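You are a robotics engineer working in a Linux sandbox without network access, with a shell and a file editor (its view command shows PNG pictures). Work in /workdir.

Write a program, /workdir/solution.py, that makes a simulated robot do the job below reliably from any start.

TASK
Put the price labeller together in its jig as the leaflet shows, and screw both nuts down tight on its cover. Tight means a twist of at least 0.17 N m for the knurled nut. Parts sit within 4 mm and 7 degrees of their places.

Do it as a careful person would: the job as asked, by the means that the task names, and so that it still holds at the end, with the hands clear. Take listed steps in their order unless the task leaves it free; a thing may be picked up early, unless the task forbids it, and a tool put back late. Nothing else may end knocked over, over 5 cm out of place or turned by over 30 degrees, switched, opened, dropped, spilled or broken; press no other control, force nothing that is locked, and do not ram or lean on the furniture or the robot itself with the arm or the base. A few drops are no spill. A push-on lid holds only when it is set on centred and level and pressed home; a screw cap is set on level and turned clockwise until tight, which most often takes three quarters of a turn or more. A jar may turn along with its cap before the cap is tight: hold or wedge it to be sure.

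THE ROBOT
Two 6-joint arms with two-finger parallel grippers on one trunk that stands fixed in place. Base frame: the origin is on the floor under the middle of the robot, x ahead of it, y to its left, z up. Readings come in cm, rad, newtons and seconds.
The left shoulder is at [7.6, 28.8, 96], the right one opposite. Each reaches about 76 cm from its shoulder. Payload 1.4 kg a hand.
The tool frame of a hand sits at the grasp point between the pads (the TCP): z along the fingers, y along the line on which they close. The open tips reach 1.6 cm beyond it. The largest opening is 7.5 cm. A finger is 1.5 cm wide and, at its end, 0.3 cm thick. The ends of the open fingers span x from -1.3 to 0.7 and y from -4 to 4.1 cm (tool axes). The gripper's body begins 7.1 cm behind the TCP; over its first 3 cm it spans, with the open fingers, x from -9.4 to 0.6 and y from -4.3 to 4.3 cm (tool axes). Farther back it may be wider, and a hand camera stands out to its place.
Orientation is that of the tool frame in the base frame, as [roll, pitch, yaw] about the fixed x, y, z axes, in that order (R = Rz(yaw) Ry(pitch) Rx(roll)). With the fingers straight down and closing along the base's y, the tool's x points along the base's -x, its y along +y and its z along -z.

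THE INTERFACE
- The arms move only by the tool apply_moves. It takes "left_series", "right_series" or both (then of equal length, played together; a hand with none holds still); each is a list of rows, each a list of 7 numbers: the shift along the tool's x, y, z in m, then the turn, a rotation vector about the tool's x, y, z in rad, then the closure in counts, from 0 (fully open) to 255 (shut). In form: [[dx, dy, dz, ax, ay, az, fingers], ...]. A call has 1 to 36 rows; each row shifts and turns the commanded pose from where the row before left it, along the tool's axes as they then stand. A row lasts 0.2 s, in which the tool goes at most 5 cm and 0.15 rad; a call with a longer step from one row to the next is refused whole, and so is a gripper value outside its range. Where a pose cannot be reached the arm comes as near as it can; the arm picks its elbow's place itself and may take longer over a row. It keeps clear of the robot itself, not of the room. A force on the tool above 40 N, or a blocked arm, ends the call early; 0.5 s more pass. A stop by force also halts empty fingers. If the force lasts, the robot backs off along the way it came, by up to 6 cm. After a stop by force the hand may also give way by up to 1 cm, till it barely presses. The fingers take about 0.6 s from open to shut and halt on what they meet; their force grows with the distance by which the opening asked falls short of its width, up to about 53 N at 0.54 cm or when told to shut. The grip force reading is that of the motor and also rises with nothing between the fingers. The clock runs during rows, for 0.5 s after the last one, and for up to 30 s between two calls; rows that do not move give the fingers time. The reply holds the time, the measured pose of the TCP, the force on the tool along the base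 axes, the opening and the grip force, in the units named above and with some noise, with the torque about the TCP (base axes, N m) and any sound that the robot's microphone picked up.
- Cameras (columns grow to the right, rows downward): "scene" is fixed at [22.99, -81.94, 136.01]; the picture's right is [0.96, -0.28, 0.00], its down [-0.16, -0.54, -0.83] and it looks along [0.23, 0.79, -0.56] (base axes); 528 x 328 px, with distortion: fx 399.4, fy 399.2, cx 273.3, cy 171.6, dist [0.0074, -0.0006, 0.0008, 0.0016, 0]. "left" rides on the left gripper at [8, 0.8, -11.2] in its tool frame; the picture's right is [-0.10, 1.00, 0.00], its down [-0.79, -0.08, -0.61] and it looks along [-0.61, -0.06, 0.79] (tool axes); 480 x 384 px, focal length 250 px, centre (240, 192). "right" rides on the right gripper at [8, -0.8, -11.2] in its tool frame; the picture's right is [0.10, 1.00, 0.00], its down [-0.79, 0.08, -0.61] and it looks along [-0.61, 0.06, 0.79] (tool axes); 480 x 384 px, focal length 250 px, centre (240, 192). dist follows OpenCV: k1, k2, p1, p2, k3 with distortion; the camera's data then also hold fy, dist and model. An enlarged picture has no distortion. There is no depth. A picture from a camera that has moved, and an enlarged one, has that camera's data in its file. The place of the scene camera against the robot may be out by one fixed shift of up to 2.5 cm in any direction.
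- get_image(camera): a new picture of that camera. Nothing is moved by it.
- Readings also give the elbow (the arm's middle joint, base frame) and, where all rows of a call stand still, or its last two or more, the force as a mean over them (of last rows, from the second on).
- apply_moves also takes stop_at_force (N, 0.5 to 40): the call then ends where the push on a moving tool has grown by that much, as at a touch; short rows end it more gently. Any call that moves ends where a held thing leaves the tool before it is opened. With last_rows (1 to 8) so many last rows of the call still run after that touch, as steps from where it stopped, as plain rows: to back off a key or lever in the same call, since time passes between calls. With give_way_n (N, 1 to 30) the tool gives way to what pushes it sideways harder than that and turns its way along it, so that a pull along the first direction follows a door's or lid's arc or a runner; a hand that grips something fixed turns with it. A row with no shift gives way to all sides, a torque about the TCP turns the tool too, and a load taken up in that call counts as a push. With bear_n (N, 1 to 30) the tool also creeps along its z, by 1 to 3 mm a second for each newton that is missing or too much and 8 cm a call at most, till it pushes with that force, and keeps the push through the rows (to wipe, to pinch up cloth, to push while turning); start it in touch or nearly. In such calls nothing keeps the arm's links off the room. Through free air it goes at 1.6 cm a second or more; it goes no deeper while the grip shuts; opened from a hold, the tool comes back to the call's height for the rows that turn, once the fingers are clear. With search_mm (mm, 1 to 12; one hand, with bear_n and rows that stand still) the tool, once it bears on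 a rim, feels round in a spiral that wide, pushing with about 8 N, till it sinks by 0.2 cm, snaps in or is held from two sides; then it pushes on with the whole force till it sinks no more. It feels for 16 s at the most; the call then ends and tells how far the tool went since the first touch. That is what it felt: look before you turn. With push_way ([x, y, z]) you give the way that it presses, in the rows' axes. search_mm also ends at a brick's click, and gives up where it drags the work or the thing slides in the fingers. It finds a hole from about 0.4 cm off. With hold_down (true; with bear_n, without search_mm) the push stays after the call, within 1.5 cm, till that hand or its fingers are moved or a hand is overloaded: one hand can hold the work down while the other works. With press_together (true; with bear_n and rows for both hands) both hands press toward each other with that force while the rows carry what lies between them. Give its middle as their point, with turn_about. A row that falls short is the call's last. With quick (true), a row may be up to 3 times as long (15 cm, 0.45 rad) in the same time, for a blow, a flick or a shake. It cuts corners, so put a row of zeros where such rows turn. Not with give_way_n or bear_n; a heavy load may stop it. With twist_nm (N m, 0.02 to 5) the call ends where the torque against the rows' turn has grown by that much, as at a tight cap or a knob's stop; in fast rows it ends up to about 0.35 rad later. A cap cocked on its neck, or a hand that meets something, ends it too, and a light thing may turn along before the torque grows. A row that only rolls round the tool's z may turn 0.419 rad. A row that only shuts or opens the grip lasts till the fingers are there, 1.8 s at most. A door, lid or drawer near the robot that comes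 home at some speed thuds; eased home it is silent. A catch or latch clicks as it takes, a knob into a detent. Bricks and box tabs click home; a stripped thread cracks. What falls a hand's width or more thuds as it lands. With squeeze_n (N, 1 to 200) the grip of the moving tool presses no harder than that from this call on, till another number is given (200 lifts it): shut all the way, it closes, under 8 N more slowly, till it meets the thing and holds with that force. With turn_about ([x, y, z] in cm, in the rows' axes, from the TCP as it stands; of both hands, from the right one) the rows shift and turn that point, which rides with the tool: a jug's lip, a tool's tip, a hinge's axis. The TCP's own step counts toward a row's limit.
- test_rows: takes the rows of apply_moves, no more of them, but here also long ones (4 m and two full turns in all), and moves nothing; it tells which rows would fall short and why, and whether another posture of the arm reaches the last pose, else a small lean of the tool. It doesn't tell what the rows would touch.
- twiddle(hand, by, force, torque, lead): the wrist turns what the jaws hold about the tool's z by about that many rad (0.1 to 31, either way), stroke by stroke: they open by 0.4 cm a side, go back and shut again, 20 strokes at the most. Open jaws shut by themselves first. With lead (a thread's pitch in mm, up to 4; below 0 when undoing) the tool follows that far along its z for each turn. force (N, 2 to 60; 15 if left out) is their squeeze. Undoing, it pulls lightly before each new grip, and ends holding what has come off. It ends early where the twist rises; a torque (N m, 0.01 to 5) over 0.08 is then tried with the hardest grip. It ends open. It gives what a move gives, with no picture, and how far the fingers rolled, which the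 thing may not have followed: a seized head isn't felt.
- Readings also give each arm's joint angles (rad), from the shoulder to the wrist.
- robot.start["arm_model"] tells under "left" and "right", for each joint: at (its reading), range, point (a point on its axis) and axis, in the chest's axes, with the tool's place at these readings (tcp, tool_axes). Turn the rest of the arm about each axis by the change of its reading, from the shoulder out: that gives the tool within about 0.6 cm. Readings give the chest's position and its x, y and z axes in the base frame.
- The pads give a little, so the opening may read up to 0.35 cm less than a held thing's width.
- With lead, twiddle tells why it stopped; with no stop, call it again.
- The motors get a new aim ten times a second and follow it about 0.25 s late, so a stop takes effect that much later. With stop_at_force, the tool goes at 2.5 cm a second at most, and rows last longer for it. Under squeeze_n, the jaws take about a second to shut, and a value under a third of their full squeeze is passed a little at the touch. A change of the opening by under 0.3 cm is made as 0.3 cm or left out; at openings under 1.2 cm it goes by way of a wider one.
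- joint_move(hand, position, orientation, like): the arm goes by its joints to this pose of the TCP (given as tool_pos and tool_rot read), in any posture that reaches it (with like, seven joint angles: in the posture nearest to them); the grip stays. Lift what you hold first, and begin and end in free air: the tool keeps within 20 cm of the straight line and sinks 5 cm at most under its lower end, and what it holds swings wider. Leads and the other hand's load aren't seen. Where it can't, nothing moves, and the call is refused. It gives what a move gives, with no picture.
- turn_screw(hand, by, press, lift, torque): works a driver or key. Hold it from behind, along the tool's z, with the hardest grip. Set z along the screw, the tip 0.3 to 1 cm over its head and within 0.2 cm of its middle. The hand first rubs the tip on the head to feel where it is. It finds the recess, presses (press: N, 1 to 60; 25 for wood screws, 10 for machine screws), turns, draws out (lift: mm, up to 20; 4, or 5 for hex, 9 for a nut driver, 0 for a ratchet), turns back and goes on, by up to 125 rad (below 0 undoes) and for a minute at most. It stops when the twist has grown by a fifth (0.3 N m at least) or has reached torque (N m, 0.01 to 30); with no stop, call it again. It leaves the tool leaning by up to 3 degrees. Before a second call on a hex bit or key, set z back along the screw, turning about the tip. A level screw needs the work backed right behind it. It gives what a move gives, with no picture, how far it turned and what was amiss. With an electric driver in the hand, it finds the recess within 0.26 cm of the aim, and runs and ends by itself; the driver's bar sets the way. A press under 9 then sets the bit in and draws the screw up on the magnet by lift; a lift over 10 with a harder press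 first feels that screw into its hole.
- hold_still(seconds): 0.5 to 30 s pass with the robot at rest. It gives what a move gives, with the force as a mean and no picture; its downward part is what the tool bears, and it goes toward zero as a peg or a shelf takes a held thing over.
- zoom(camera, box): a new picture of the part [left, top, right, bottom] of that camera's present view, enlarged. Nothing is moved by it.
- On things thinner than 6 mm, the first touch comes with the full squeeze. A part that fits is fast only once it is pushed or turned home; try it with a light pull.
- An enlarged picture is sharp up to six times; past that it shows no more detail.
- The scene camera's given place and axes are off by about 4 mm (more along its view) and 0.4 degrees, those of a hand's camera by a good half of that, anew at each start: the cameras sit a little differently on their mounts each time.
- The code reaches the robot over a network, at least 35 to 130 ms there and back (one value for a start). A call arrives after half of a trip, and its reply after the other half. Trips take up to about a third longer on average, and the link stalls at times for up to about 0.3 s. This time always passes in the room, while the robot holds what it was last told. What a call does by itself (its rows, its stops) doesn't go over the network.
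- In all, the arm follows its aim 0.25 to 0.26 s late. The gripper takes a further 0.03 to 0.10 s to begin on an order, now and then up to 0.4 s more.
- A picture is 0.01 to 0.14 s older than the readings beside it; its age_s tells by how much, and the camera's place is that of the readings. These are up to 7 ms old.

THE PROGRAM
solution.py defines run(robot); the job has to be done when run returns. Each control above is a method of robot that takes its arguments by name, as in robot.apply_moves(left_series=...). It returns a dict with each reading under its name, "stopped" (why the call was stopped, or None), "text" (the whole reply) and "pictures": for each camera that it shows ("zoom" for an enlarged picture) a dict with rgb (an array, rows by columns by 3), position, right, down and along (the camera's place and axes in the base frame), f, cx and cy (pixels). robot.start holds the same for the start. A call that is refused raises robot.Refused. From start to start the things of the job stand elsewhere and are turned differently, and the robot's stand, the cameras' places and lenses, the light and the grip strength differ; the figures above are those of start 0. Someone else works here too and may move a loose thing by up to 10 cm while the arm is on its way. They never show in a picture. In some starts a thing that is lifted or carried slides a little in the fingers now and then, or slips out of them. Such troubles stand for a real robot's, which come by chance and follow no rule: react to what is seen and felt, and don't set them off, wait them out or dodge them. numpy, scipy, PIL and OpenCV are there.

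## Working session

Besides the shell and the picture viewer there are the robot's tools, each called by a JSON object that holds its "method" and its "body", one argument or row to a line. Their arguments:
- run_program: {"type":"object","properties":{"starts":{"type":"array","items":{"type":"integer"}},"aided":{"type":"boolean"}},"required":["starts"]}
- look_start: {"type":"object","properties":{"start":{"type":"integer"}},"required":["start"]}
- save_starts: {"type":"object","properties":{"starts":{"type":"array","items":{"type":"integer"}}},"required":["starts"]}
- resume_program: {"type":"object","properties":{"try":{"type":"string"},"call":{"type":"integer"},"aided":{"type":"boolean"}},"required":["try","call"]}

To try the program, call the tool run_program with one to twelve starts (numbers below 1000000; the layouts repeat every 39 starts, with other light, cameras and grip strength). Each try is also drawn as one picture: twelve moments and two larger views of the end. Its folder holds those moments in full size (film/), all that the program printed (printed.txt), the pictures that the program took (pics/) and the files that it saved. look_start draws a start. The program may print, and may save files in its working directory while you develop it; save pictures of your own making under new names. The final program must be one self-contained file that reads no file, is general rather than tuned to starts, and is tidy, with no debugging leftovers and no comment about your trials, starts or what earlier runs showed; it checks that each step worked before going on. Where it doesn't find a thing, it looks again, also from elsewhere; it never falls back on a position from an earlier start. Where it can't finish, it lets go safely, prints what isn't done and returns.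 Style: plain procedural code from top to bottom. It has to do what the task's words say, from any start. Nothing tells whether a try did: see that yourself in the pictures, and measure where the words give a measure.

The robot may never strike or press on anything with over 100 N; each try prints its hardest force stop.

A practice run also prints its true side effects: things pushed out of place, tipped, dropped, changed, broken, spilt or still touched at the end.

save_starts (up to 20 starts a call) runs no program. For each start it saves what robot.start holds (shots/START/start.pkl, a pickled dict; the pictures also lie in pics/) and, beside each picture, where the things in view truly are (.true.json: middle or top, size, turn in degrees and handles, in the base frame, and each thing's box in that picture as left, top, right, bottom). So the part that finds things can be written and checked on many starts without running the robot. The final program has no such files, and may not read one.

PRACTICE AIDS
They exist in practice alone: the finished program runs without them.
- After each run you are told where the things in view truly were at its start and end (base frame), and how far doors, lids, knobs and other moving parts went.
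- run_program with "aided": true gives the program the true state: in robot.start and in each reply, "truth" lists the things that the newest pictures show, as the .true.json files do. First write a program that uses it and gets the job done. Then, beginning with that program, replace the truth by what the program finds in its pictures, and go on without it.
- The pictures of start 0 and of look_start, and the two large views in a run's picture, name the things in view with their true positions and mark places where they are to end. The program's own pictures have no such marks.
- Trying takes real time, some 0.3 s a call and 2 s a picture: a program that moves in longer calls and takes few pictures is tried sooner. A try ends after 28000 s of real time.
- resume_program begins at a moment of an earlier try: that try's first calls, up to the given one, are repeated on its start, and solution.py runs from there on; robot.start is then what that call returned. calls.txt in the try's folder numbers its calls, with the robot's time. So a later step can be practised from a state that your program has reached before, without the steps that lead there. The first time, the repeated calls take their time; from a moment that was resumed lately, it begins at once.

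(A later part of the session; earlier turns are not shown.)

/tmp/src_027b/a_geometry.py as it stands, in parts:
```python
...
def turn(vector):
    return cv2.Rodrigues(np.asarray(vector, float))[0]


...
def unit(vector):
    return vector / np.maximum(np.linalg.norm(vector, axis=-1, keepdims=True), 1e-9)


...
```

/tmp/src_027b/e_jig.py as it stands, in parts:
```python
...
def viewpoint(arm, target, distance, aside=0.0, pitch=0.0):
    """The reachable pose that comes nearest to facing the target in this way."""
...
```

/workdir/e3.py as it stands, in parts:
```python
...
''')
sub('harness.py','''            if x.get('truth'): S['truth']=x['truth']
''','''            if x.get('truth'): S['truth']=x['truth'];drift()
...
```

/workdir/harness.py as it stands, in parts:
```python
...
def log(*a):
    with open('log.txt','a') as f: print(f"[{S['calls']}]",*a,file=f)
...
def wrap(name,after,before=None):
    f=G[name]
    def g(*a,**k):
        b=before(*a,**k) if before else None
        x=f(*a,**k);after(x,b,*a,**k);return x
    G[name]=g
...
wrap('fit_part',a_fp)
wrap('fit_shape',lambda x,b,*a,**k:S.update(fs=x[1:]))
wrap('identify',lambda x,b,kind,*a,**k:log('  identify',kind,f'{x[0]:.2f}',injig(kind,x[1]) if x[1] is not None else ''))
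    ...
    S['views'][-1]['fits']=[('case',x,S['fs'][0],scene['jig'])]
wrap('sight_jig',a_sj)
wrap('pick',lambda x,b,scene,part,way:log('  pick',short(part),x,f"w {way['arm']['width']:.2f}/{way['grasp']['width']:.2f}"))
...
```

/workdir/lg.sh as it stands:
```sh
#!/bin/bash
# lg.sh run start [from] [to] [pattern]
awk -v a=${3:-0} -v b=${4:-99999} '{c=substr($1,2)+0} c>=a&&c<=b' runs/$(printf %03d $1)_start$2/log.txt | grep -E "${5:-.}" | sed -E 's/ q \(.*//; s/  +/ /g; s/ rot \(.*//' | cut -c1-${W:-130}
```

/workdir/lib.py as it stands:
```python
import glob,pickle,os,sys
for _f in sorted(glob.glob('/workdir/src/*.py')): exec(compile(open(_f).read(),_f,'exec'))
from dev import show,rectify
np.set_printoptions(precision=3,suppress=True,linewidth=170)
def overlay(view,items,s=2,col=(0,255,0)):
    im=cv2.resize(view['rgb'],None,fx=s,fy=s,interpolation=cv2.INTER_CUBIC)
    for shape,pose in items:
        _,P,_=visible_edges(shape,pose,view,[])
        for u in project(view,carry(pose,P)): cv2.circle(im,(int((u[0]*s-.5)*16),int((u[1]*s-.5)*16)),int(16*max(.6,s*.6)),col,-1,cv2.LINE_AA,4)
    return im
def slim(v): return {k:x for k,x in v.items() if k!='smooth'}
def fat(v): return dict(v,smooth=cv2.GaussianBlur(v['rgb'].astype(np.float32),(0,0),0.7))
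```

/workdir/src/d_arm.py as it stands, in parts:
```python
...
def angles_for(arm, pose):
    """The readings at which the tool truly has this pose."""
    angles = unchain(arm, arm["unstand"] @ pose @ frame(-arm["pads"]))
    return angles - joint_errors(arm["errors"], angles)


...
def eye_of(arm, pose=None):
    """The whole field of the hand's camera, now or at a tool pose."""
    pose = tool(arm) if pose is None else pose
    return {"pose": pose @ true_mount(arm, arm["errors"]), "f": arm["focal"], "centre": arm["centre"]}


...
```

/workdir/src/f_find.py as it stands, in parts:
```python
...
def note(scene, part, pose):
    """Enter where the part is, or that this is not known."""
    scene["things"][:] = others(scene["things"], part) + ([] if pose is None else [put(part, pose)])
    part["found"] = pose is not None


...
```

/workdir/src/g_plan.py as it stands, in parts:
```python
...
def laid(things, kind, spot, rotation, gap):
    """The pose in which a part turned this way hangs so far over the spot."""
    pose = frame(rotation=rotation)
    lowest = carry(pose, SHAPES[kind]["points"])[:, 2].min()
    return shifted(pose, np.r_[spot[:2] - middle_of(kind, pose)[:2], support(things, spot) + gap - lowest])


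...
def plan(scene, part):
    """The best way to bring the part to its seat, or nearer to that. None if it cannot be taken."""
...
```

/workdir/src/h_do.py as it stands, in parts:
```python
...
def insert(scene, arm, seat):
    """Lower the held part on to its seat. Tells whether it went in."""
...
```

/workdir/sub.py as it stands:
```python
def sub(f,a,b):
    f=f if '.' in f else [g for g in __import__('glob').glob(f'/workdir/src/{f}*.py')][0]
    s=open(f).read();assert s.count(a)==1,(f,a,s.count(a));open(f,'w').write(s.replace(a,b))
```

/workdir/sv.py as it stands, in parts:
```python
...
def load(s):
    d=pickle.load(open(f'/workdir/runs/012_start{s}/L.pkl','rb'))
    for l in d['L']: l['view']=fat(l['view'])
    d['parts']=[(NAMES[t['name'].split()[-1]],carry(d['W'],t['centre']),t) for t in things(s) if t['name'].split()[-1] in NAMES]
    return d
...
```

View /tmp/a.png

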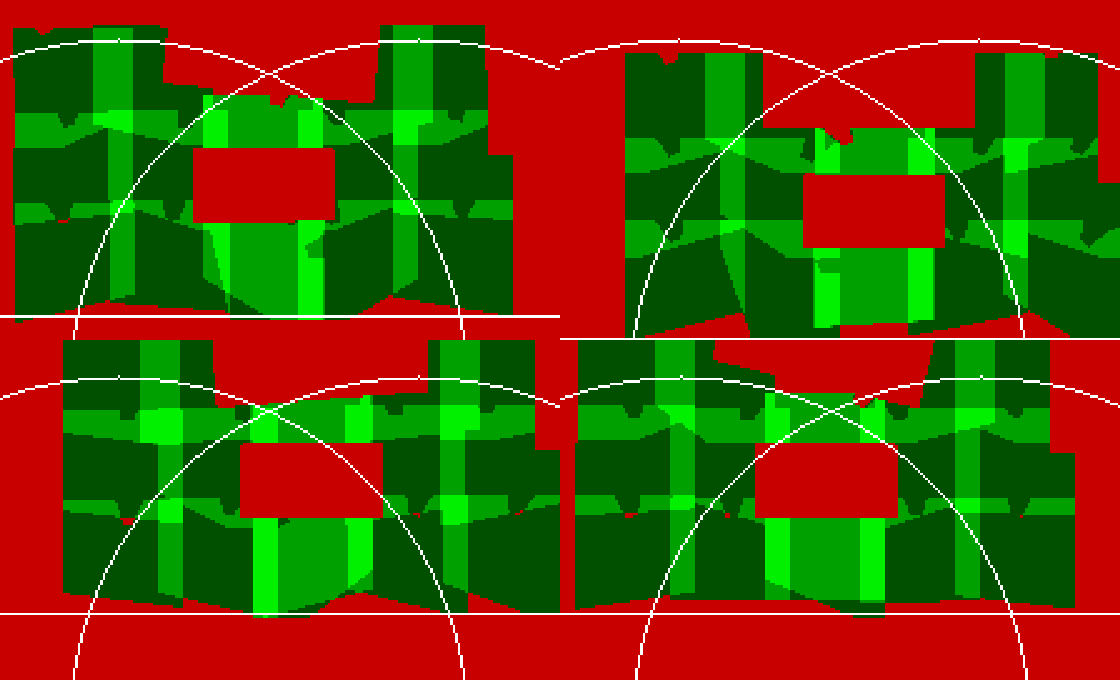

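```bash
cd /workdir; export OMP_NUM_THREADS=1 OPENBLAS_NUM_THREADS=1; cat > /tmp/ed.py <<'E'
import sys,re;sys.path.insert(0,'/workdir')
from sub import sub
sub('f_find','WINDOWS = ((6, 0), (3, 19), (20, 22), (20, 38), (3, 38), (-15, 38), (-15, 19), (-15, 0))','WINDOWS = ((8, 3), (10, 21), (24, 22), (24, 38), (10, 38), (-3, 38), (-18, 38), (-18, 21), (-3, 20), (-17, 4))')
sub('f_find','(x, y * side - 0.1 * side, 0.4)','(x, y * side, 0.4)')
sub('f_find','np.r_[max(middle[0], 28), middle[1:]]','np.r_[max(middle[0], 27), middle[1:]]')
E
python /tmp/ed.py; python t40.py; cat > t44.py <<'E'
from lib import *
for run,s in ((28,11),(27,6),(28,5)):
    sc=pickle.load(open(f'runs/{run:03d}_start{s}/scene_0.pkl','rb'));print(s)
    for x in (21,23,25,28,66,72,76):
        row=''
        for y in range(-45,46,6):
            m=np.array([x,y,75.]);arm=sc['arms'][int(y<.5*sc['jig'][1,3])]
            for pair in SIDE_VIEWS:
                P=[viewpoint(arm,m,21,*q) for q in pair];P=[unit(eye_of(arm,p)['pose'][:3,3]-m) for p in P if p is not None]
                row+=str(min(9,int(np.degrees(np.arccos(min(1,P[0]@P[1])))/5))) if len(P)==2 else 'o' if P else 'X'
            row+=' '
        print(x,row)
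E
python t44.py
```

```text
11 [47.  1.] []
6 [41. -9.] []
5 [55. -9.] []
12 [55.  1.] []
11
21 7oo ooo oXo ooo ooo o7o o76 o76 7o5 7o5 7oo ooo Xoo Xoo ooo o7o 
23 776 77o ooo ooo o7o 776 776 576 765 755 775 7oo 7oo ooo 7oo 775 
25 776 776 77o 77o 776 776 776 776 775 775 775 775 7oo 7oo 775 775 
28 776 776 776 776 776 776 776 776 775 775 775 775 775 775 775 775 
66 998 998 998 998 998 999 999 999 997 999 999 998 998 998 998 779 
72 996 997 997 997 999 996 997 894 997 997 997 999 997 997 999 687 
76 997 797 877 897 997 954 794 774 988 986 997 997 997 997 987 767 
6
21 7oo ooo oXo ooo ooo o7o o76 7o5 7o5 7o5 7oo ooo Xoo Xoo ooo o7o 
23 775 77o ooo ooo o7o 775 776 765 765 755 775 7oo 7oo ooo 6oo 775 
25 775 775 77o 77o 775 775 775 775 775 775 775 775 7oo 7oo 775 775 
28 775 775 775 775 775 775 775 775 775 775 775 775 775 775 775 775 
66 999 998 998 999 998 998 999 996 996 999 999 998 988 768 ooo ooo 
72 986 877 759 979 552 532 562 ooo 566 998 977 984 997 877 ooo ooo 
76 784 757 565 ooo XXX XXX XXX XXX XXX ooo 771 774 997 787 ooo ooo 
5
21 7oo ooo ooo ooo ooo o7o o76 7o5 7o5 7o5 7oo ooo Xoo Xoo ooo o7o 
23 776 77o ooo ooo o7o 776 576 765 765 755 775 7oo 7oo ooo 7oo 775 
25 776 776 77o 77o 776 776 776 775 775 775 775 775 7oo 7oo 775 775 
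28 776 776 776 776 776 776 776 775 775 775 775 775 775 775 775 775 
66 999 999 998 998 999 999 999 997 996 999 999 998 998 988 999 999 
72 997 997 997 997 997 997 994 788 998 997 997 997 997 877 958 989 
76 775 797 997 997 997 775 767 795 997 977 998 988 997 787 5o6 ooo 
```

View /tmp/a.png

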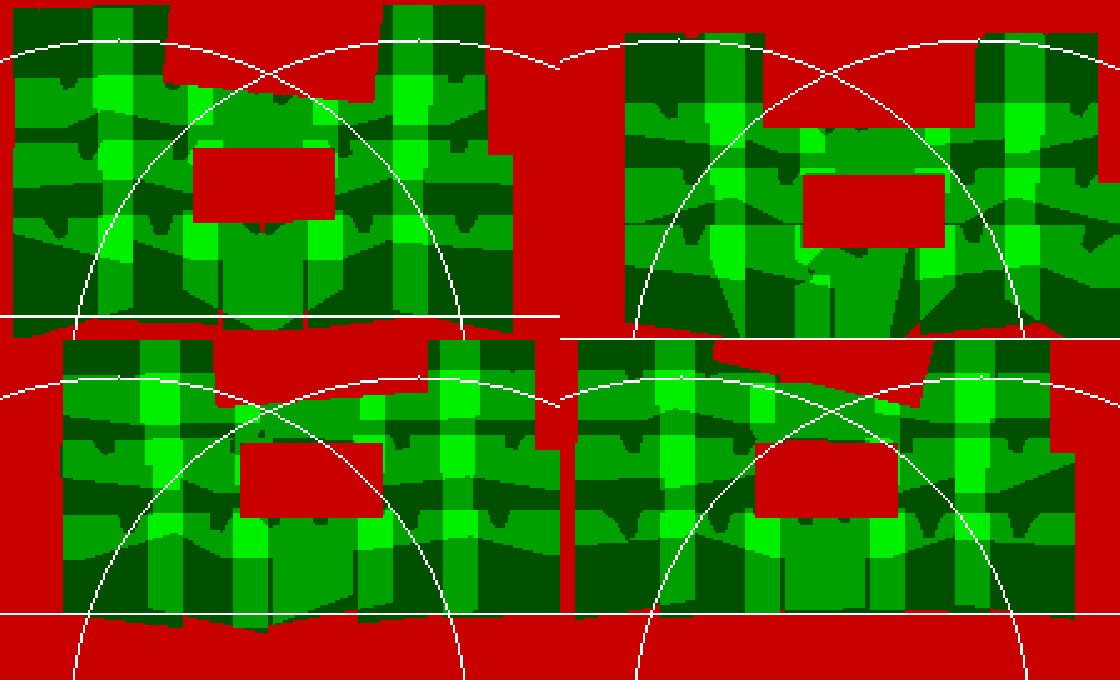

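```bash
cd /workdir; export OMP_NUM_THREADS=1 OPENBLAS_NUM_THREADS=1; cat > /tmp/ed.py <<'E'
import sys,re;sys.path.insert(0,'/workdir')
from sub import sub
sub('e_jig','''               for more in np.arange(0, 0.95, 0.07) for less in (0, 0.25, 0.5, 0.75, 1) for farther in (1, 1.15, 1.35, 0.87)]
    for _, more, less, farther in sorted(options):''','''               for more in 0.07 * np.arange(-7, 14) for less in (0, 0.25, 0.5, 0.75, 1, -0.4, -0.8)
               for farther in (1, 1.15, 1.35, 0.87) if pitch + more > -0.3]
    for _, more, less, farther in sorted(options):''')
E
python /tmp/ed.py; python t44.py | grep -E '^(2[135]|7[26]) ' | head -10; cat > t45.py <<'E'
from lib import *
for s,c,yaw in ((11,(25.7,37),-101),(16,(24.3,33.7),103)):
    sc=pickle.load(open(f'runs/028_start{s}/scene_3.pkl','rb'));p=sc['parts'][3];off=sc['jig'][:2,3]-(46,1)
    for flip in (0,180):
        note(sc,p,laid(sc['things'],'lever',np.r_[c+off,0],turn(np.radians(yaw+90+flip)*UP),0));w=plan(sc,p)
        print(s,flip,w and (w['arm']['name'],round(w['cost'],1),w['seats'],w['opening'],angles_for(w['arm'],w['pose']@w['grasp']['pose'])))
E
python t45.py; ./lg.sh 28 10 215 262 | head -24; ./lg.sh 28 10 755 800 'PLAN|sight|identify|pick|start_nut|SEARCH|feel|off' | head -30
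```

```text
21 755 564 634 344 654 675 575 576 745 755 756 544 434 434 585 676 
23 676 775 554 554 675 776 776 776 766 765 775 765 745 645 765 775 
25 776 776 775 775 776 776 776 776 775 775 775 775 765 765 775 775 
72 996 997 997 997 999 996 997 894 997 997 997 999 997 997 999 687 
76 997 797 877 897 997 954 794 774 988 986 997 997 997 997 987 767 
21 755 564 334 344 654 575 575 745 745 755 766 544 434 434 585 576 
23 675 775 554 554 675 775 776 765 766 765 775 765 745 645 665 775 
25 775 775 775 775 775 775 775 775 775 775 775 775 765 765 775 775 
72 986 877 759 979 552 532 562 ooo 566 999 977 984 997 877 ooo ooo 
76 784 757 565 ooo XoX XXX XXX XXX XXX ooo 771 774 997 787 ooo ooo 
11 0 ('right', np.float64(1.9), True, np.float64(2.3), array([ 1.284,  1.402,  0.678,  0.102, -0.017,  0.023]))
11 180 ('left', np.float64(0.5), True, np.float64(2.3), array([0.34 , 0.202, 2.614, 0.216, 0.181, 0.886]))
16 0 ('left', np.float64(0.7), True, np.float64(2.3), array([0.125, 0.08 , 2.747, 0.256, 0.322, 1.535]))
16 180 ('left', np.float64(0.4), True, np.float64(2.3), array([ 0.101,  0.087,  2.751,  0.237, -0.167, -1.583]))
[215] move z4.8 (1.3,0.5,0.1) F (0.1,0.8,-0.6) w2.12
[216] jig 0.28 n737 (1.2,0.3,0.4) mrad(1.4,-0.3,-3.8)
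[217] move z9.3 (0.6,0.6,1.1) F (-1.3,0.2,-0.7) w2.12
[221] jig 0.94 n742 (1.0,-1.2,-0.2) mrad(2.5,-1.2,-10.3)
[224] jig 0.88 n1093 (1.4,1.0,0.1) mrad(1.2,-0.7,-6.2)
[224] identify ink roller 0.98 (-2.5,9.3,2.6) y-27 T1
[224] DONE roller (0.7,0.1,-0.6) t=374
[224] SNAP 2
[224] PLAN wheel left cost 1.8 pitch 52 open 3.8 seat
[227] approach (-0.5,-1.6,0.3)
[228] sight wheel 0.97 (-2.7,2.4,-0.7) deg(0.3,-0.1,-0.0)
[229] approach (0.3,0.5,0.4)
[230] approach (2.7,1.0,2.9)
[231] approach (2.2,0.2,1.9)
[232] approach (-0.9,0.7,-1.2)
[233] approach (1.0,0.5,3.1)
[233] TAKE FAILED wheel w 3.80/2.56
[233] pick wheel False w 3.80/2.56
[234] move z9.3 (-1.3,0.9,-5.5) F (-0.1,0.2,-1.1) w3.80
[239] identify feed wheel 0.78 (19.1,28.5,0.7) y-2 T1
[239] PLAN wheel left cost 2.6 pitch 52 open 3.8 seat
[242] approach (-0.4,1.0,-0.9)
[243] sight wheel 0.98 (-5.0,-0.1,-1.2) deg(0.2,-0.1,-0.0)
[244] approach (0.2,0.5,-0.5)
[759] identify nut 0.00 (7.9,12.0,1.8) y5 T35
[769] identify nut 0.00 (8.0,12.4,1.9) y0 T40
[790] identify nut 0.97 (-19.0,-16.1,0.9) y75 T0
[790] SEARCH nut True
[790] PLAN nut right cost 0.8 pitch 21 open 3.6 seat
[794] sight nut 1.00 (0.4,-0.4,0.1) deg(-0.0,0.2,0.0)
[798] pick nut True w 2.23/2.36
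[799] sight nut 1.00 (-0.9,-0.1,-0.2) deg(0.1,-0.7,-0.0)
```

```bash
cd /workdir; ./lg.sh 28 10 100 800 'identify nut|PLAN nut|DONE nut|TIGHT|SEARCH|STROKES' | cut -c1-110 | head; echo; ./lg.sh 28 13 405 700 'PLAN|identify|pick|STOPP|SEARCH|DONE|sight (cover|nut)' | head -44; grep -h STOPPED runs/028_start13/log.txt | head -1
```

```text
[140] identify nut 0.97 (7.3,-19.3,0.3) y-25 T1
[466] PLAN nut right cost 1.7 pitch 46 open 3.6 seat
[496] identify nut 0.99 (3.6,10.6,5.5) y1 T0
[496] DONE nut (-0.1,-0.3,-0.7) t=872
[496] STROKES ('left', 'pitch 45 span 2.0') [([59.6, 6.6, 79.6], 164.0, 0), ([36.8, -20.0, 74.6], -98.0, 0)]
[658] identify nut 0.96 (3.6,10.7,5.0) y96 T1
[658] TIGHT [([59.6, 6.6, 79.0], 150.0, 0), ([36.8, -20.0, 74.6], -98.0, 0)]
[759] identify nut 0.00 (7.9,12.0,1.8) y5 T35
[769] identify nut 0.00 (8.0,12.4,1.9) y0 T40
[790] identify nut 0.97 (-19.0,-16.1,0.9) y75 T0

[406] identify spring 0.85 (1.6,-5.6,3.1) y180 T0
[406] DONE spring (0.5,-0.9,-1.1) t=698
[406] PLAN cover right cost 1.6 pitch 35 open 6.2 seat
[410] sight cover 0.84 (-0.7,-0.5,0.9) deg(-0.4,-0.1,0.2)
[414] STOPPED apply_moves stopped in row 8 (right hand): the held thing left the tool; the commanded pose is now the measured one
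[414] pick cover False w 3.11/5.00
[426] identify cover 0.86 (-4.0,-32.7,2.2) y-136 T1
[426] PLAN cover right cost 1.7 pitch 35 open 6.2 seat
[430] sight cover 0.88 (1.1,0.7,0.8) deg(-0.7,-0.1,0.1)
[436] pick cover True w 4.85/5.00
[437] sight cover 0.83 (-1.3,-0.0,-0.1) deg(-0.1,-0.0,-0.3)
[440] sight cover 0.86 (-0.1,0.2,-0.6) deg(0.1,0.3,0.4)
[443] sight cover 0.85 (0.0,0.0,-0.1) deg(0.0,0.0,0.0)
[459] identify cover 0.78 (0.3,0.1,4.4) y0 T0
[459] DONE cover (0.4,-0.5,0.9) t=801
[459] PLAN nut right cost 0.8 pitch 21 open 3.6 seat
[463] sight nut 0.99 (-0.0,0.1,0.1) deg(-0.2,0.1,0.0)
[468] pick nut True w 2.26/2.36
[469] sight nut 1.00 (-2.8,0.0,-1.5) deg(0.1,-0.1,-0.0)
[472] sight nut 1.00 (-0.2,-0.0,0.3) deg(0.1,-0.2,-0.0)
[475] sight nut 1.00 (-0.2,0.0,0.2) deg(0.1,-0.1,-0.0)
[479] sight nut 1.00 (0.0,-0.0,0.1) deg(-0.0,-0.0,0.0)
[492] identify nut 0.98 (1.5,-10.2,5.6) y-79 T0
[492] DONE nut (-0.6,-0.5,-0.1) t=848
[496] sight nut 1.00 (-1.2,2.4,-0.2) deg(-0.0,0.0,-0.0)
[625] identify nut 0.98 (1.7,-10.2,4.9) y-36 T1
[625] PLAN nut left cost 1.1 pitch 35 open 3.6 seat
[630] sight nut 1.00 (-0.9,-0.8,0.1) deg(0.1,0.2,0.0)
[634] STOPPED apply_moves stopped in row 6 (left hand): the held thing left the tool; the commanded pose is now the measured one
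[634] pick nut False w 1.07/2.36
[643] identify nut 0.12 (-16.1,5.0,8.5) y118 T89
[649] identify nut 0.96 (-13.6,5.6,0.9) y84 T1
[649] SEARCH nut True
[649] PLAN nut left cost 1.2 pitch 35 open 3.6 seat
[653] sight nut 1.00 (-0.5,-0.5,0.1) deg(0.1,0.2,-0.0)
[659] STOPPED apply_moves stopped in row 6 (left hand): the held thing left the tool; the commanded pose is now the measured one
[659] pick nut False w 0.00/2.36
[668] identify nut 0.19 (-13.9,7.3,7.6) y180 T50
[674] identify nut 0.96 (-13.4,5.6,1.0) y3 T1
[674] SEARCH nut True
[674] PLAN nut left cost 1.2 pitch 35 open 3.6 seat
[678] sight nut 0.95 (0.5,1.4,-0.2) deg(0.3,0.2,0.0)
[682] pick nut True w 2.29/2.36
[683] sight nut 0.97 (-0.9,0.2,-0.4) deg(0.0,-0.2,-0.0)
[414] STOPPED apply_moves stopped in row 8 (right hand): the held thing left the tool; the commanded pose is now the measured one
```

```bash
cd /workdir; cat > /tmp/ed.py <<'E'
import sys,re;sys.path.insert(0,'/workdir')
from sub import sub
sub('harness.py',"wrap('fit_shape',lambda x,b,*a,**k:S.update(fs=x[1:]))","wrap('fit_shape',lambda x,b,*a,**k:S.update(fs=max(S.get('fs',(0,0)),x[1:])))")
sub('harness.py',"wrap('sight_jig',a_sj)","wrap('sight_jig',a_sj,lambda *a:S.update(fs=(0,0)))")
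E
python /tmp/ed.py; cat > ev.sh <<'E'
#!/bin/bash
# ev.sh run : notable events per start
for d in runs/$(printf %03d $1)_start*; do echo "== ${d##*start}: $(grep -E 'LIFTS|DRIFT labeller|TAKE FAILED|SEARCH|STOPPED|TEXT|False|NOT TIGHT|PLAN .* none|NONE|FAILED|Error' $d/log.txt | sed -E 's/STOPPED apply_moves stopped in row [0-9]+ \((left|right) hand\): (.{22}).*/STOP \2/; s/ w [0-9.\/]+//; s/  +/ /g' | cut -c1-50 | head -${2:-12} | tr '\n' ';')"; done
E
chmod +x ev.sh; cp -r src /tmp/src_029
```

```text
(no output)
```

{"method": "run_program", "body": {
  "starts": [11,16,14,15,17,19,0,7],
  "aided": true
}}

```text
start 11: the program ran to its end; ended at 1772 s after 838 calls; force stops 0; side effects: none; picture: runs/029_start11/film.png
truly, at the start (base frame, cm): label roll middle [67.6, 34.8, 75.1], turned 98.0 degrees; feed wheel middle [51.4, 21.3, 75.8], turned 95.0 degrees; ink roller middle [31.4, 17.6, 75.0], turned -59.0 degrees; print head middle [44.3, 32.9, 75.9], turned 19.0 degrees; return spring middle [60.2, 25.9, 74.6], turned -74.0 degrees; squeeze lever middle [25.7, 37.0, 75.0], turned -101.0 degrees; labeller cover middle [43.4, -32.3, 76.1], turned 0.0 degrees; knurled nut middle [44.6, -23.3, 75.4], turned -84.0 degrees; knurled nut middle [35.9, -16.5, 74.6], turned -23.0 degrees; labeller jig middle [46.0, 1.0, 75.2], turned -90.0 degrees; labeller case middle [46.2, 1.1, 77.3], turned -90.0 degrees; bleach ticket middle [48.6, 62.2, 77.1], turned -90.0 degrees; labeller parts board middle [43.5, 31.0, 75.2], turned -90.0 degrees; cover board middle [43.5, -29.0, 74.8], turned -90.0 degrees; toilet cleaner ticket middle [53.4, 62.2, 77.1], turned -90.0 degrees; bathroom cleaner ticket middle [48.6, 71.8, 77.1], turned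 -90.0 degrees
truly, at the end (base frame, cm): label roll middle [47.5, 2.8, 76.8], turned 66.0 degrees; feed wheel middle [43.3, 6.4, 76.7], turned 91.0 degrees; return spring middle [47.6, -4.4, 77.3], turned -90.0 degrees; squeeze lever middle [42.3, -3.7, 76.7], turned -91.0 degrees; labeller cover middle [46.2, 1.1, 78.4], turned -89.0 degrees; knurled nut middle [47.6, -9.2, 79.0], turned -68.0 degrees; knurled nut middle [49.5, 11.7, 79.0], turned 0.0 degrees; labeller parts board middle [43.5, 31.0, 75.2], turned -90.0 degrees; cover board middle [43.5, -29.0, 74.8], turned -90.0 degrees; bleach ticket middle [48.6, 62.2, 77.1], turned -90.0 degrees; cistern block box middle [56.0, -48.5, 78.1], turned -86.0 degrees; toilet cleaner ticket middle [53.4, 62.2, 77.1], turned -90.0 degrees; small toilet cleaner bottle middle [61.6, 55.1, 82.9], turned 78.0 degrees; ticket board middle [51.0, 67.0, 75.0], turned -90.0 degrees; bathroom cleaner ticket middle [48.6, 71.8, 77.1], turned -90.0 degrees; yellow display tray left front ear middle [51.1, -63.9, 74.1], turned to 0.0 degrees (shut 90.0, open 0.0)
truly, parts that move: yellow display tray left front ear turns from 90 (shut) to 0 (open) degrees: 0 at the start, 0 to 0 on the way, 0 at the end; yellow display tray left inner wall turns from 90 (shut) to 0 (open) degrees: 0 at the start, 0 to 0 on the way, 0 at the end; yellow display tray left outer wall turns from 90 (shut) to 0 (open) degrees: 0 at the start, 0 to 0 on the way, 0 at the end; yellow display tray left back ear turns from 90 (shut) to 0 (open) degrees: 0 at the start, 0 to 0 on the way, 0 at the end; yellow display tray left wall top turns from 90 (shut) to 0 (open) degrees: 0 at the start, 0 to 0 on the way, 0 at the end
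The labeller is put together and both nuts are tight.
VERDICT head 1 roller 1 wheel 1 lever 2 spring 1 roll 1 cover 0 nut 0 nut 0 838

start 16: the program ran to its end; ended at 1839 s after 819 calls; force stops 0; side effects: none; picture: runs/029_start16/film.png
truly, at the start (base frame, cm): label roll middle [70.7, 39.5, 75.1], turned 115.0 degrees; feed wheel middle [23.4, 7.3, 75.0], turned 137.0 degrees; ink roller middle [38.0, 35.9, 75.8], turned -130.0 degrees; print head middle [47.3, 31.6, 75.9], turned 95.0 degrees; return spring middle [59.8, 26.0, 74.6], turned -103.0 degrees; squeeze lever middle [24.3, 33.7, 75.0], turned 103.0 degrees; labeller cover middle [41.9, -32.5, 76.1], turned 6.0 degrees; knurled nut middle [40.3, -22.4, 75.4], turned -107.0 degrees; knurled nut middle [30.2, -3.6, 74.6], turned -80.0 degrees; labeller parts board middle [43.5, 31.0, 75.2], turned -90.0 degrees; labeller jig middle [46.0, 1.0, 75.2], turned -90.0 degrees; labeller case middle [46.2, 1.1, 77.3], turned -90.0 degrees; cover board middle [41.6, -29.2, 74.8], turned -84.0 degrees
truly, at the end (base frame, cm): label roll middle [47.5, 2.8, 76.8], turned 76.0 degrees; print head middle [47.3, 8.8, 76.8], turned -90.0 degrees; return spring middle [47.5, -4.4, 77.3], turned -90.0 degrees; squeeze lever middle [42.4, -3.7, 76.7], turned -90.0 degrees; labeller cover middle [46.2, 1.2, 78.4], turned -89.0 degrees; knurled nut middle [47.6, -9.1, 79.0], turned -88.0 degrees; knurled nut middle [49.5, 11.7, 79.0], turned -58.0 degrees; cover board middle [41.6, -29.2, 74.8], turned -84.0 degrees; labeller parts board middle [43.5, 31.0, 75.2], turned -90.0 degrees; cistern block box middle [56.0, -48.5, 78.1], turned -86.0 degrees; bleach ticket middle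 [48.6, 62.2, 77.1], turned -90.0 degrees; yellow display tray left front ear middle [51.1, -63.9, 74.1], turned to 0.0 degrees (shut 90.0, open 0.0); toilet cleaner ticket middle [53.4, 62.2, 77.1], turned -90.0 degrees; small toilet cleaner bottle middle [61.6, 55.1, 82.9], turned 78.0 degrees; ticket board middle [51.0, 67.0, 75.0], turned -90.0 degrees; bathroom cleaner ticket middle [48.6, 71.8, 77.1], turned -90.0 degrees
truly, parts that move: yellow display tray left front ear turns from 90 (shut) to 0 (open) degrees: 0 at the start, 0 to 0 on the way, 0 at the end; yellow display tray left inner wall turns from 90 (shut) to 0 (open) degrees: 0 at the start, 0 to 0 on the way, 0 at the end; yellow display tray left wall top turns from 90 (shut) to 0 (open) degrees: 0 at the start, 0 to 0 on the way, 0 at the end; yellow display tray left outer wall turns from 90 (shut) to 0 (open) degrees: 0 at the start, 0 to 0 on the way, 0 at the end
The labeller is put together and both nuts are tight.
VERDICT head 1 roller 1 wheel 1 lever 1 spring 1 roll 1 cover 1 nut 0 nut 0 819

start 14: the program ran to its end; ended at 1752 s after 867 calls; force stops 0; side effects: none; picture: runs/029_start14/film.png
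truly, at the start (base frame, cm): label roll middle [29.9, 33.2, 75.1], turned 162.0 degrees; feed wheel middle [71.7, 31.1, 75.0], turned 70.0 degrees; ink roller middle [59.5, 45.0, 75.0], turned 16.0 degrees; print head middle [51.8, 31.8, 75.9], turned 167.0 degrees; return spring middle [36.7, 17.0, 74.6], turned -168.0 degrees; squeeze lever middle [36.2, 11.3, 75.0], turned -11.0 degrees; labeller cover middle [46.9, -33.9, 76.1], turned 1.0 degrees; knurled nut middle [48.6, -21.1, 75.4], turned -57.0 degrees; knurled nut middle [64.0, -15.0, 74.6], turned 177.0 degrees; labeller jig middle [51.0, 1.0, 75.2], turned -90.0 degrees; labeller case middle [51.2, 1.1, 77.3], turned -90.0 degrees; cover board middle [46.9, -30.6, 74.8], turned -89.0 degrees; bleach ticket middle [53.6, 62.2, 77.1], turned -90.0 degrees; labeller parts board middle [48.5, 31.0, 75.2], turned -90.0 degrees; toilet cleaner ticket middle [58.4, 62.2, 77.1], turned -90.0 degrees; bathroom cleaner ticket middle [53.6, 71.8, 77.1], turned -90.0 degrees
truly, at the end (base frame, cm): feed wheel middle [48.4, 6.3, 76.7], turned 74.0 degrees; print head middle [52.4, 8.7, 76.8], turned -90.0 degrees; squeeze lever middle [47.5, -3.7, 76.7], turned -90.0 degrees; labeller cover middle [51.2, 1.1, 78.4], turned -90.0 degrees; knurled nut middle [52.5, -9.2, 79.0], turned -53.0 degrees; knurled nut middle [54.6, 11.6, 79.0], turned -166.0 degrees; labeller parts board middle [48.5, 31.0, 75.2], turned -90.0 degrees; cover board middle [46.9, -30.6, 74.8], turned -89.0 degrees; bleach ticket middle [53.6, 62.2, 77.1], turned -90.0 degrees; cistern block box middle [61.0, -48.5, 78.1], turned -86.0 degrees; toilet cleaner ticket middle [58.4, 62.2, 77.1], turned -90.0 degrees
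truly, parts that move: yellow display tray left inner wall turns from 90 (shut) to 0 (open) degrees: 0 at the start, 0 to 0 on the way, 0 at the end; yellow display tray left wall top turns from 90 (shut) to 0 (open) degrees: 0 at the start, 0 to 0 on the way, 0 at the end; yellow display tray left outer wall turns from 90 (shut) to 0 (open) degrees: 0 at the start, 0 to 0 on the way, 0 at the end; yellow display tray left front ear turns from 90 (shut) to 0 (open) degrees: 0 at the start, 0 to 0 on the way, 0 at the end
The labeller is put together and both nuts are tight.
VERDICT head 0 roller 1 wheel 1 lever 1 spring 1 roll 2 cover 1 nut 0 nut 0 867

start 15: the program ran to its end; ended at 1627 s after 795 calls; force stops 0; side effects: none; picture: runs/029_start15/film.png
truly, at the start (base frame, cm): label roll middle [74.2, 32.8, 75.1], turned 157.0 degrees; feed wheel middle [31.0, 7.1, 75.0], turned 3.0 degrees; ink roller middle [34.9, 15.2, 75.0], turned -61.0 degrees; print head middle [48.2, 35.5, 75.9], turned 92.0 degrees; return spring middle [33.9, 17.1, 74.6], turned -177.0 degrees; squeeze lever middle [43.6, 25.9, 75.8], turned -73.0 degrees; labeller cover middle [47.8, -33.1, 76.1], turned 2.0 degrees; knurled nut middle [35.2, -13.7, 74.6], turned 110.0 degrees; knurled nut middle [34.2, -25.2, 75.4], turned 167.0 degrees; labeller jig middle [51.0, 1.0, 75.2], turned -90.0 degrees; labeller case middle [51.2, 1.1, 77.3], turned -90.0 degrees; cover board middle [47.7, -29.8, 74.8], turned -88.0 degrees; labeller parts board middle [46.1, 34.0, 75.2], turned -91.0 degrees
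truly, at the end (base frame, cm): label roll middle [52.6, 2.7, 76.8], turned 128.0 degrees; squeeze lever middle [47.5, -3.8, 76.7], turned -89.0 degrees; labeller cover middle [51.1, 0.9, 78.4], turned -90.0 degrees; knurled nut middle [54.6, 11.6, 79.0], turned 144.0 degrees; knurled nut middle [52.5, -9.2, 79.0], turned 171.0 degrees; labeller parts board middle [46.1, 34.0, 75.2], turned -91.0 degrees; cover board middle [47.7, -29.8, 74.8], turned -88.0 degrees; cistern block box middle [61.0, -48.5, 78.1], turned -86.0 degrees; yellow display tray left front ear middle [56.1, -63.9, 74.1], turned to 0.0 degrees (shut 90.0, open 0.0)
truly, parts that move: yellow display tray left front ear turns from 90 (shut) to 0 (open) degrees: 0 at the start, 0 to 0 on the way, 0 at the end; yellow display tray left inner wall turns from 90 (shut) to 0 (open) degrees: 0 at the start, 0 to 0 on the way, 0 at the end; yellow display tray left back ear turns from 90 (shut) to 0 (open) degrees: 0 at the start, 0 to 0 on the way, 0 at the end; yellow display tray left wall top turns from 90 (shut) to 0 (open) degrees: 0 at the start, 0 to 0 on the way, 0 at the end; yellow display tray left outer wall turns from 90 (shut) to 0 (open) degrees: 0 at the start, 0 to 0 on the way, 0 at the end
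The labeller is put together and both nuts are tight.
VERDICT head 0 roller 1 wheel 1 lever 0 spring 1 roll 1 cover 1 nut 0 nut 0 795

start 17: the program ran to its end; ended at 1795 s after 851 calls; force stops 0; side effects: none; picture: runs/029_start17/film.png
truly, at the start (base frame, cm): label roll middle [52.5, 34.6, 75.9], turned -54.0 degrees; feed wheel middle [68.3, 28.8, 75.0], turned -166.0 degrees; ink roller middle [52.0, 21.7, 75.8], turned -154.0 degrees; print head middle [42.7, 21.5, 75.9], turned 24.0 degrees; return spring middle [25.8, 34.1, 74.6], turned -84.0 degrees; squeeze lever middle [34.2, 38.0, 75.0], turned 12.0 degrees; labeller cover middle [42.9, -37.1, 76.1], turned 1.0 degrees; knurled nut middle [30.3, -12.3, 74.6], turned -145.0 degrees; knurled nut middle [55.9, -27.4, 75.4], turned 178.0 degrees; labeller parts board middle [43.4, 25.7, 75.2], turned -91.0 degrees; labeller case middle [46.2, -3.9, 77.3], turned -90.0 degrees; labeller jig middle [46.0, -4.0, 75.2], turned -90.0 degrees; cover board middle [42.9, -33.8, 74.8], turned -89.0 degrees; small toilet cleaner bottle middle [61.6, 50.1, 82.9], turned 78.0 degrees
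truly, at the end (base frame, cm): label roll middle [47.6, -2.2, 76.8], turned -67.0 degrees; feed wheel middle [43.4, 1.4, 76.7], turned 172.0 degrees; ink roller middle [43.4, 5.4, 76.7], turned -171.0 degrees; print head middle [47.3, 3.8, 76.8], turned -90.0 degrees; squeeze lever middle [42.4, -8.7, 76.7], turned -90.0 degrees; labeller cover middle [46.2, -3.8, 78.4], turned -90.0 degrees; knurled nut middle [49.5, 6.6, 79.0], turned -117.0 degrees; knurled nut middle [47.6, -14.2, 79.0], turned -164.0 degrees; cover board middle [42.9, -33.8, 74.8], turned -89.0 degrees; labeller parts board middle [43.4, 25.7, 75.2], turned -91.0 degrees; cistern block box middle [56.0, -53.5, 78.1], turned -86.0 degrees; small toilet cleaner bottle middle [61.6, 50.1, 82.9], turned 78.0 degrees; small floor cleaner bottle middle [61.6, 59.0, 82.9], turned -100.0 degrees
truly, parts that move: yellow display tray left front ear turns from 90 (shut) to 0 (open) degrees: 0 at the start, 0 to 0 on the way, 0 at the end; yellow display tray left inner wall turns from 90 (shut) to 0 (open) degrees: 0 at the start, 0 to 0 on the way, 0 at the end; yellow display tray left outer wall turns from 90 (shut) to 0 (open) degrees: 0 at the start, 0 to 0 on the way, 0 at the end; yellow display tray left back ear turns from 90 (shut) to 0 (open) degrees: 0 at the start, 0 to 0 on the way, 0 at the end; yellow display tray left wall top turns from 90 (shut) to 0 (open) degrees: 0 at the start, 0 to 0 on the way, 0 at the end
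The labeller is put together and both nuts are tight.
VERDICT head 1 roller 1 wheel 1 lever 1 spring 1 roll 1 cover 1 nut 0 nut 0 851

start 19: the program ran to its end; ended at 1791 s after 813 calls; force stops 0; side effects: none; picture: runs/029_start19/film.png
truly, at the start (base frame, cm): label roll middle [29.9, 7.9, 75.1], turned -113.0 degrees; feed wheel middle [39.3, 43.0, 75.0], turned -149.0 degrees; ink roller middle [45.2, 21.7, 75.8], turned 9.0 degrees; print head middle [39.0, 27.6, 75.9], turned -29.0 degrees; return spring middle [31.9, 42.8, 74.6], turned 163.0 degrees; squeeze lever middle [51.0, 37.7, 75.8], turned -47.0 degrees; labeller cover middle [42.9, -29.4, 76.1], turned -3.0 degrees; knurled nut middle [33.5, -17.5, 75.4], turned -10.0 degrees; knurled nut middle [57.4, -4.3, 74.6], turned 129.0 degrees; labeller jig middle [46.0, 1.0, 75.2], turned -90.0 degrees; labeller case middle [46.2, 1.1, 77.3], turned -90.0 degrees; cover board middle [43.1, -26.1, 74.8], turned -93.0 degrees; labeller parts board middle [41.0, 30.0, 75.2], turned -89.0 degrees; labeller leaflet middle [71.7, -3.2, 87.3], turned -93.0 degrees
truly, at the end (base frame, cm): ink roller middle [43.4, 10.3, 76.7], turned -7.0 degrees; squeeze lever middle [42.5, -3.8, 76.7], turned -89.0 degrees; labeller cover middle [46.1, 1.0, 78.4], turned -90.0 degrees; knurled nut middle [47.6, -9.2, 79.0], turned -16.0 degrees; knurled nut middle [49.5, 11.6, 79.0], turned 143.0 degrees; labeller parts board middle [41.0, 30.0, 75.2], turned -89.0 degrees; cover board middle [43.1, -26.1, 74.8], turned -93.0 degrees; cistern block box middle [56.0, -48.5, 78.1], turned -86.0 degrees; small toilet cleaner bottle middle [61.6, 55.1, 82.9], turned 78.0 degrees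; yellow display tray left front ear middle [51.1, -63.9, 74.1], turned to 0.0 degrees (shut 90.0, open 0.0); ticket board middle [51.0, 67.0, 75.0], turned -90.0 degrees
truly, parts that move: yellow display tray left front ear turns from 90 (shut) to 0 (open) degrees: 0 at the start, 0 to 0 on the way, 0 at the end; yellow display tray left inner wall turns from 90 (shut) to 0 (open) degrees: 0 at the start, 0 to 0 on the way, 0 at the end; yellow display tray left back ear turns from 90 (shut) to 0 (open) degrees: 0 at the start, 0 to 0 on the way, 0 at the end; yellow display tray left wall top turns from 90 (shut) to 0 (open) degrees: 0 at the start, 0 to 0 on the way, 0 at the end
The labeller is put together and both nuts are tight.
VERDICT head 1 roller 1 wheel 1 lever 0 spring 1 roll 1 cover 1 nut 0 nut 0 813

start 0: the program ran to its end; ended at 2241 s after 1101 calls; force stops 0; side effects: none; picture: runs/029_start0/film.png
truly, at the start (base frame, cm): label roll middle [69.9, 25.2, 75.6], turned -19.0 degrees; feed wheel middle [35.4, 15.9, 75.0], turned -136.0 degrees; ink roller middle [35.4, 27.7, 75.0], turned 15.0 degrees; print head middle [55.0, 25.5, 75.9], turned -90.0 degrees; return spring middle [36.5, 4.5, 74.6], turned 179.0 degrees; squeeze lever middle [41.7, -6.2, 75.0], turned -68.0 degrees; labeller cover middle [53.5, -38.6, 76.1], turned 1.0 degrees; knurled nut middle [34.8, -4.0, 74.6], turned -125.0 degrees; knurled nut middle [66.2, -11.7, 74.6], turned -49.0 degrees; labeller case middle [56.2, -8.9, 77.3], turned -90.0 degrees; labeller jig middle [56.0, -9.0, 75.2], turned -90.0 degrees; labeller parts board middle [53.5, 21.0, 75.2], turned -90.0 degrees
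truly, at the end (base frame, cm): label roll middle [57.6, -7.3, 76.8], turned -50.0 degrees; print head middle [57.5, -1.3, 76.8], turned -90.0 degrees; squeeze lever middle [52.4, -13.8, 76.7], turned -90.0 degrees; labeller cover middle [56.2, -8.9, 78.4], turned -91.0 degrees; knurled nut middle [59.6, 1.6, 79.3], turned -149.0 degrees; knurled nut middle [57.5, -19.2, 79.0], turned -167.0 degrees; labeller case middle [56.2, -8.9, 77.3], turned -90.0 degrees; labeller jig middle [56.0, -9.0, 75.2], turned -90.0 degrees; labeller parts board middle [53.5, 21.0, 75.2], turned -90.0 degrees; labeller leaflet middle [83.0, -4.0, 87.3], turned -82.0 degrees; cover board middle [53.4, -35.3, 74.8], turned -89.0 degrees; holder parts board middle [57.0, -1.1, 41.5], turned -90.0 degrees
truly, parts that move: yellow display tray left inner wall turns from 90 (shut) to 0 (open) degrees: 0 at the start, 0 to 0 on the way, 0 at the end; yellow display tray left back ear turns from 90 (shut) to 0 (open) degrees: 0 at the start, 0 to 0 on the way, 0 at the end; yellow display tray left outer wall turns from 90 (shut) to 0 (open) degrees: 0 at the start, 0 to 0 on the way, 0 at the end; yellow display tray left wall top turns from 90 (shut) to 0 (open) degrees: 0 at the start, 0 to 0 on the way, 0 at the end; yellow display tray left front ear turns from 90 (shut) to 0 (open) degrees: 0 at the start, 0 to 0 on the way, 0 at the end
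Traceback (most recent call last):
  File "/workdir/harness.py", line 103, in go
    try: body(Proxy(robot))
         ~~~~^^^^^^^^^^^^^^
  File "/workdir/src/z_run.py", line 53, in run
    undone = do_job(scene)
  File "/workdir/src/z_run.py", line 27, in do_job
    loose = [nut for nut in nuts if not tighten(scene, nut)]
                                        ~~~~~~~^^^^^^^^^^^^
  File "/workdir/harness.py", line 40, in g
    x=f(*a,**k);after(x,b,*a,**k);return x
  File "/workdir/src/i_nuts.py", line 108, in tighten
    tight = stance is not None and screw(arm, *stance, span, max(0.0, nut_height(nut)))
                                   ~~~~~^^^^^^^^^^^^^^^^^^^^^^^^^^^^^^^^^^^^^^^^^^^^^^^
  File "/workdir/harness.py", line 40, in g
    x=f(*a,**k);after(x,b,*a,**k);return x
  File "/workdir/src/i_nuts.py", line 89, in screw
    turned = grip_nut(arm, 200)
  File "/workdir/src/i_nuts.py", line 58, in grip_nut
    set_fingers(arm, 0, squeeze)
    ~~~~~~~~~~~^^^^^^^^^^^^^^^^^
  File "/workdir/src/d_arm.py", line 281, in set_fingers
    return play(arm, [], rest=3, squeeze_n=squeeze)
  File "/workdir/src/d_arm.py", line 149, in play
    reply = arm["robot"].apply_moves(**{arm["name"] + "_series": rows[first:first + 36]}, **options)
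  File "/workdir/harness.py", line 29, in call
    if S['calls']>S.get('cap',1100): raise RuntimeError('call cap')
                                     ^^^^^^^^^^^^^^^^^^^^^^^^^^^^^^
RuntimeError: call cap

VERDICT head 1 roller 1 wheel 1 lever 1 spring 1 roll 1 cover 0 nut 9!! nut 0!! 1101

start 7: the program ran to its end; ended at 1762 s after 854 calls; force stops 0; side effects: none; picture: runs/029_start7/film.png
truly, at the start (base frame, cm): label roll middle [60.8, 43.3, 75.5], turned -17.0 degrees; feed wheel middle [48.5, 36.9, 75.8], turned -167.0 degrees; ink roller middle [41.3, 12.3, 75.0], turned 136.0 degrees; print head middle [55.5, 29.5, 75.9], turned 86.0 degrees; return spring middle [36.1, 16.9, 74.6], turned 58.0 degrees; squeeze lever middle [37.2, 30.3, 75.7], turned 32.0 degrees; labeller cover middle [51.5, -30.9, 76.1], turned 2.0 degrees; knurled nut middle [38.2, -1.1, 74.6], turned 71.0 degrees; knurled nut middle [64.6, -18.8, 75.4], turned -79.0 degrees; labeller parts board middle [53.5, 31.0, 75.2], turned -90.0 degrees; cover board middle [51.4, -27.6, 74.8], turned -88.0 degrees; labeller jig middle [56.0, 1.0, 75.2], turned -90.0 degrees; labeller case middle [56.2, 1.1, 77.3], turned -90.0 degrees
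truly, at the end (base frame, cm): ink roller middle [53.3, 10.2, 76.7], turned 132.0 degrees; print head middle [57.3, 8.6, 76.8], turned -90.0 degrees; squeeze lever middle [52.4, -3.9, 76.7], turned -90.0 degrees; labeller cover middle [56.3, 1.0, 78.4], turned -89.0 degrees; knurled nut middle [59.5, 11.5, 79.0], turned 84.0 degrees; knurled nut middle [57.6, -9.3, 79.0], turned -73.0 degrees; labeller parts board middle [53.5, 31.0, 75.2], turned -90.0 degrees; cover board middle [51.4, -27.6, 74.8], turned -88.0 degrees
truly, parts that move: yellow display tray left inner wall turns from 90 (shut) to 0 (open) degrees: 0 at the start, 0 to 0 on the way, 0 at the end; yellow display tray left wall top turns from 90 (shut) to 0 (open) degrees: 0 at the start, 0 to 0 on the way, 0 at the end; yellow display tray left front ear turns from 90 (shut) to 0 (open) degrees: 0 at the start, 0 to 0 on the way, 0 at the end; yellow display tray left outer wall turns from 90 (shut) to 0 (open) degrees: 0 at the start, 0 to 0 on the way, 0 at the end
The labeller is put together and both nuts are tight.
VERDICT head 1 roller 1 wheel 1 lever 1 spring 1 roll 1 cover 1 nut 0 nut 0 854
```

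```bash
cd /workdir; ./ev.sh 29; ./lg.sh 29 0 0 1200 'PLAN|DONE|SEARCH|TIGHT|SCREW|STROKES|identify (label|nut)|start_nut' | cut -c1-100 | head -70
```

```text
== 0: [237] sight wheel 0.29 NONE;[239] sight wheel 0.18 NONE;[241] sight wheel 0.17 NONE;[241] TAKE FAILED wheel;[241] pick wheel False;[252] SEARCH wheel True;[434] STOP the held thing left th;[514] SEARCH cover True;[549] sight nut 0.00 NONE;[558] STOP the held thing left th;[574] SEARCH nut True;[578] sight nut 0.00 NONE;
== 11: [497] STOP the torque grew by the;[497] SCREW False;
== 14: 
== 15: [680] DRIFT labeller cover [ 51.3 1.2 78.4 -90. ] ;
== 16: [260] sight lever 0.31 NONE;[262] sight lever 0.31 NONE;[264] sight lever 0.47 NONE;[264] TAKE FAILED lever;[264] pick lever False;
== 17: [237] TAKE FAILED wheel;[237] pick wheel False;
== 19: [295] sight spring 0.00 NONE;[297] sight spring 0.00 NONE;[299] sight spring 0.00 NONE;[299] TAKE FAILED spring;[299] pick spring False;[310] SEARCH spring True;[724] DRIFT labeller cover [ 46.3 1.1 78.4 -90. ] ;
== 7: [449] sight nut 0.00 NONE;[451] sight nut 0.00 NONE;[453] sight nut 0.00 NONE;[453] TAKE FAILED nut;[453] pick nut False;[467] SEARCH nut True;
[139] identify label roll 0.87 (14.2,34.1,1.4) y-180 T11
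[148] identify nut 1.00 (10.2,-2.7,0.5) y-13 T0
[153] identify nut 0.93 (-21.3,5.0,0.9) y-79 T0
[167] PLAN head left cost 1.7 pitch 42 open 3.5 seat
[201] DONE head (1.2,0.2,-0.1) t=364
[201] PLAN roller left cost 0.6 pitch 28 open 2.7 seat
[232] DONE roller (0.4,-0.4,-0.4) t=415
[232] PLAN wheel right cost 0.4 pitch 21 open 3.8 seat
[252] SEARCH wheel True
[252] PLAN wheel right cost 0.4 pitch 21 open 3.8 seat
[287] DONE wheel (0.6,0.2,-0.3) t=523
[287] PLAN lever right cost 0.3 pitch 7 open 2.3 seat
[322] DONE lever (0.7,0.4,-0.7) t=575
[322] PLAN spring right cost 1.9 pitch 14 open 2.4 seat
[354] DONE spring (-0.1,1.1,-0.7) t=637
[354] PLAN roll left cost 1.4 pitch 44 open 6.8 seat
[391] identify label roll 0.91 (1.6,1.7,2.7) y69 T0
[391] DONE roll (-0.1,0.1,-0.2) t=719
[399] DONE head (0.6,0.1,0.3) t=735
[405] DONE roller (0.3,-0.6,-0.4) t=746
[411] DONE wheel (0.5,0.0,-0.1) t=754
[418] DONE lever (0.3,0.1,-0.3) t=768
[424] DONE spring (-0.2,2.5,-1.2) t=780
[424] PLAN cover right cost 1.6 pitch 28 open 6.2 seat
[514] SEARCH cover True
[514] PLAN cover right cost 1.4 pitch 28 open 6.2 seat
[545] DONE cover (0.6,0.2,0.5) t=1012
[545] PLAN nut right cost 1.3 pitch 42 open 3.6 seat
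[568] identify nut 0.16 (5.0,-6.7,8.8) y108 T88
[574] identify nut 0.99 (11.5,-5.8,0.4) y-23 T0
[574] SEARCH nut True
[574] PLAN nut right cost 1.3 pitch 42 open 3.6 seat
[604] start_nut True
[614] identify nut 0.98 (1.5,-10.3,4.9) y-45 T0
[614] DONE nut (-0.5,-0.7,-6.9) t=1128
[614] STROKES ('right', 'pitch 15 span 2.4') [([34.8, -4.0, 74.6], -125.0, 0), ([57.6, -19.2, 79.0],
[635] identify nut 0.99 (1.6,-10.3,4.9) y-80 T1
[635] DONE nut (-0.3,-0.7,-6.9) t=1161
[635] STROKES ('right', 'pitch 15 span 2.4') [([34.8, -4.0, 74.6], -125.0, 0), ([57.6, -19.2, 79.0],
[737] SCREW False
[749] identify nut 0.99 (1.5,-10.3,4.9) y-104 T0
[749] DONE nut (-0.7,-0.6,-7.1) t=1424
[749] STROKES ('right', 'pitch 15 span 2.4') [([34.8, -4.0, 74.6], -125.0, 0), ([57.5, -19.3, 79.0],
[770] identify nut 0.98 (1.6,-10.3,4.9) y-129 T0
[770] DONE nut (-0.4,-0.5,-7.1) t=1456
[770] STROKES ('right', 'pitch 15 span 2.4') [([34.8, -4.0, 74.6], -125.0, 0), ([57.5, -19.3, 79.0],
[873] SCREW False
[885] identify nut 1.00 (1.5,-10.3,4.9) y-104 T0
[885] DONE nut (-0.5,-1.2,-6.9) t=1724
[885] STROKES ('right', 'pitch 15 span 2.4') [([34.8, -4.0, 74.6], -125.0, 0), ([57.5, -19.3, 79.0],
[987] SCREW False
[999] identify nut 1.00 (1.5,-10.3,4.9) y-65 T0
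[999] NOT TIGHT [([34.8, -4.0, 74.6], -125.0, 0), ([57.4, -19.4, 79.0], -167.0, 180)]
[999] PLAN nut left cost 1.3 pitch 35 open 3.6 seat
[1026] start_nut True
[1038] identify nut 0.99 (3.6,10.6,5.5) y-11 T0
[1038] DONE nut (0.2,-0.4,-1.3) t=2051
[1038] STROKES ('left', 'pitch 45 span 1.8') [([59.6, 1.6, 79.6], -102.0, 0), ([57.5, -19.3, 79.0], 
```

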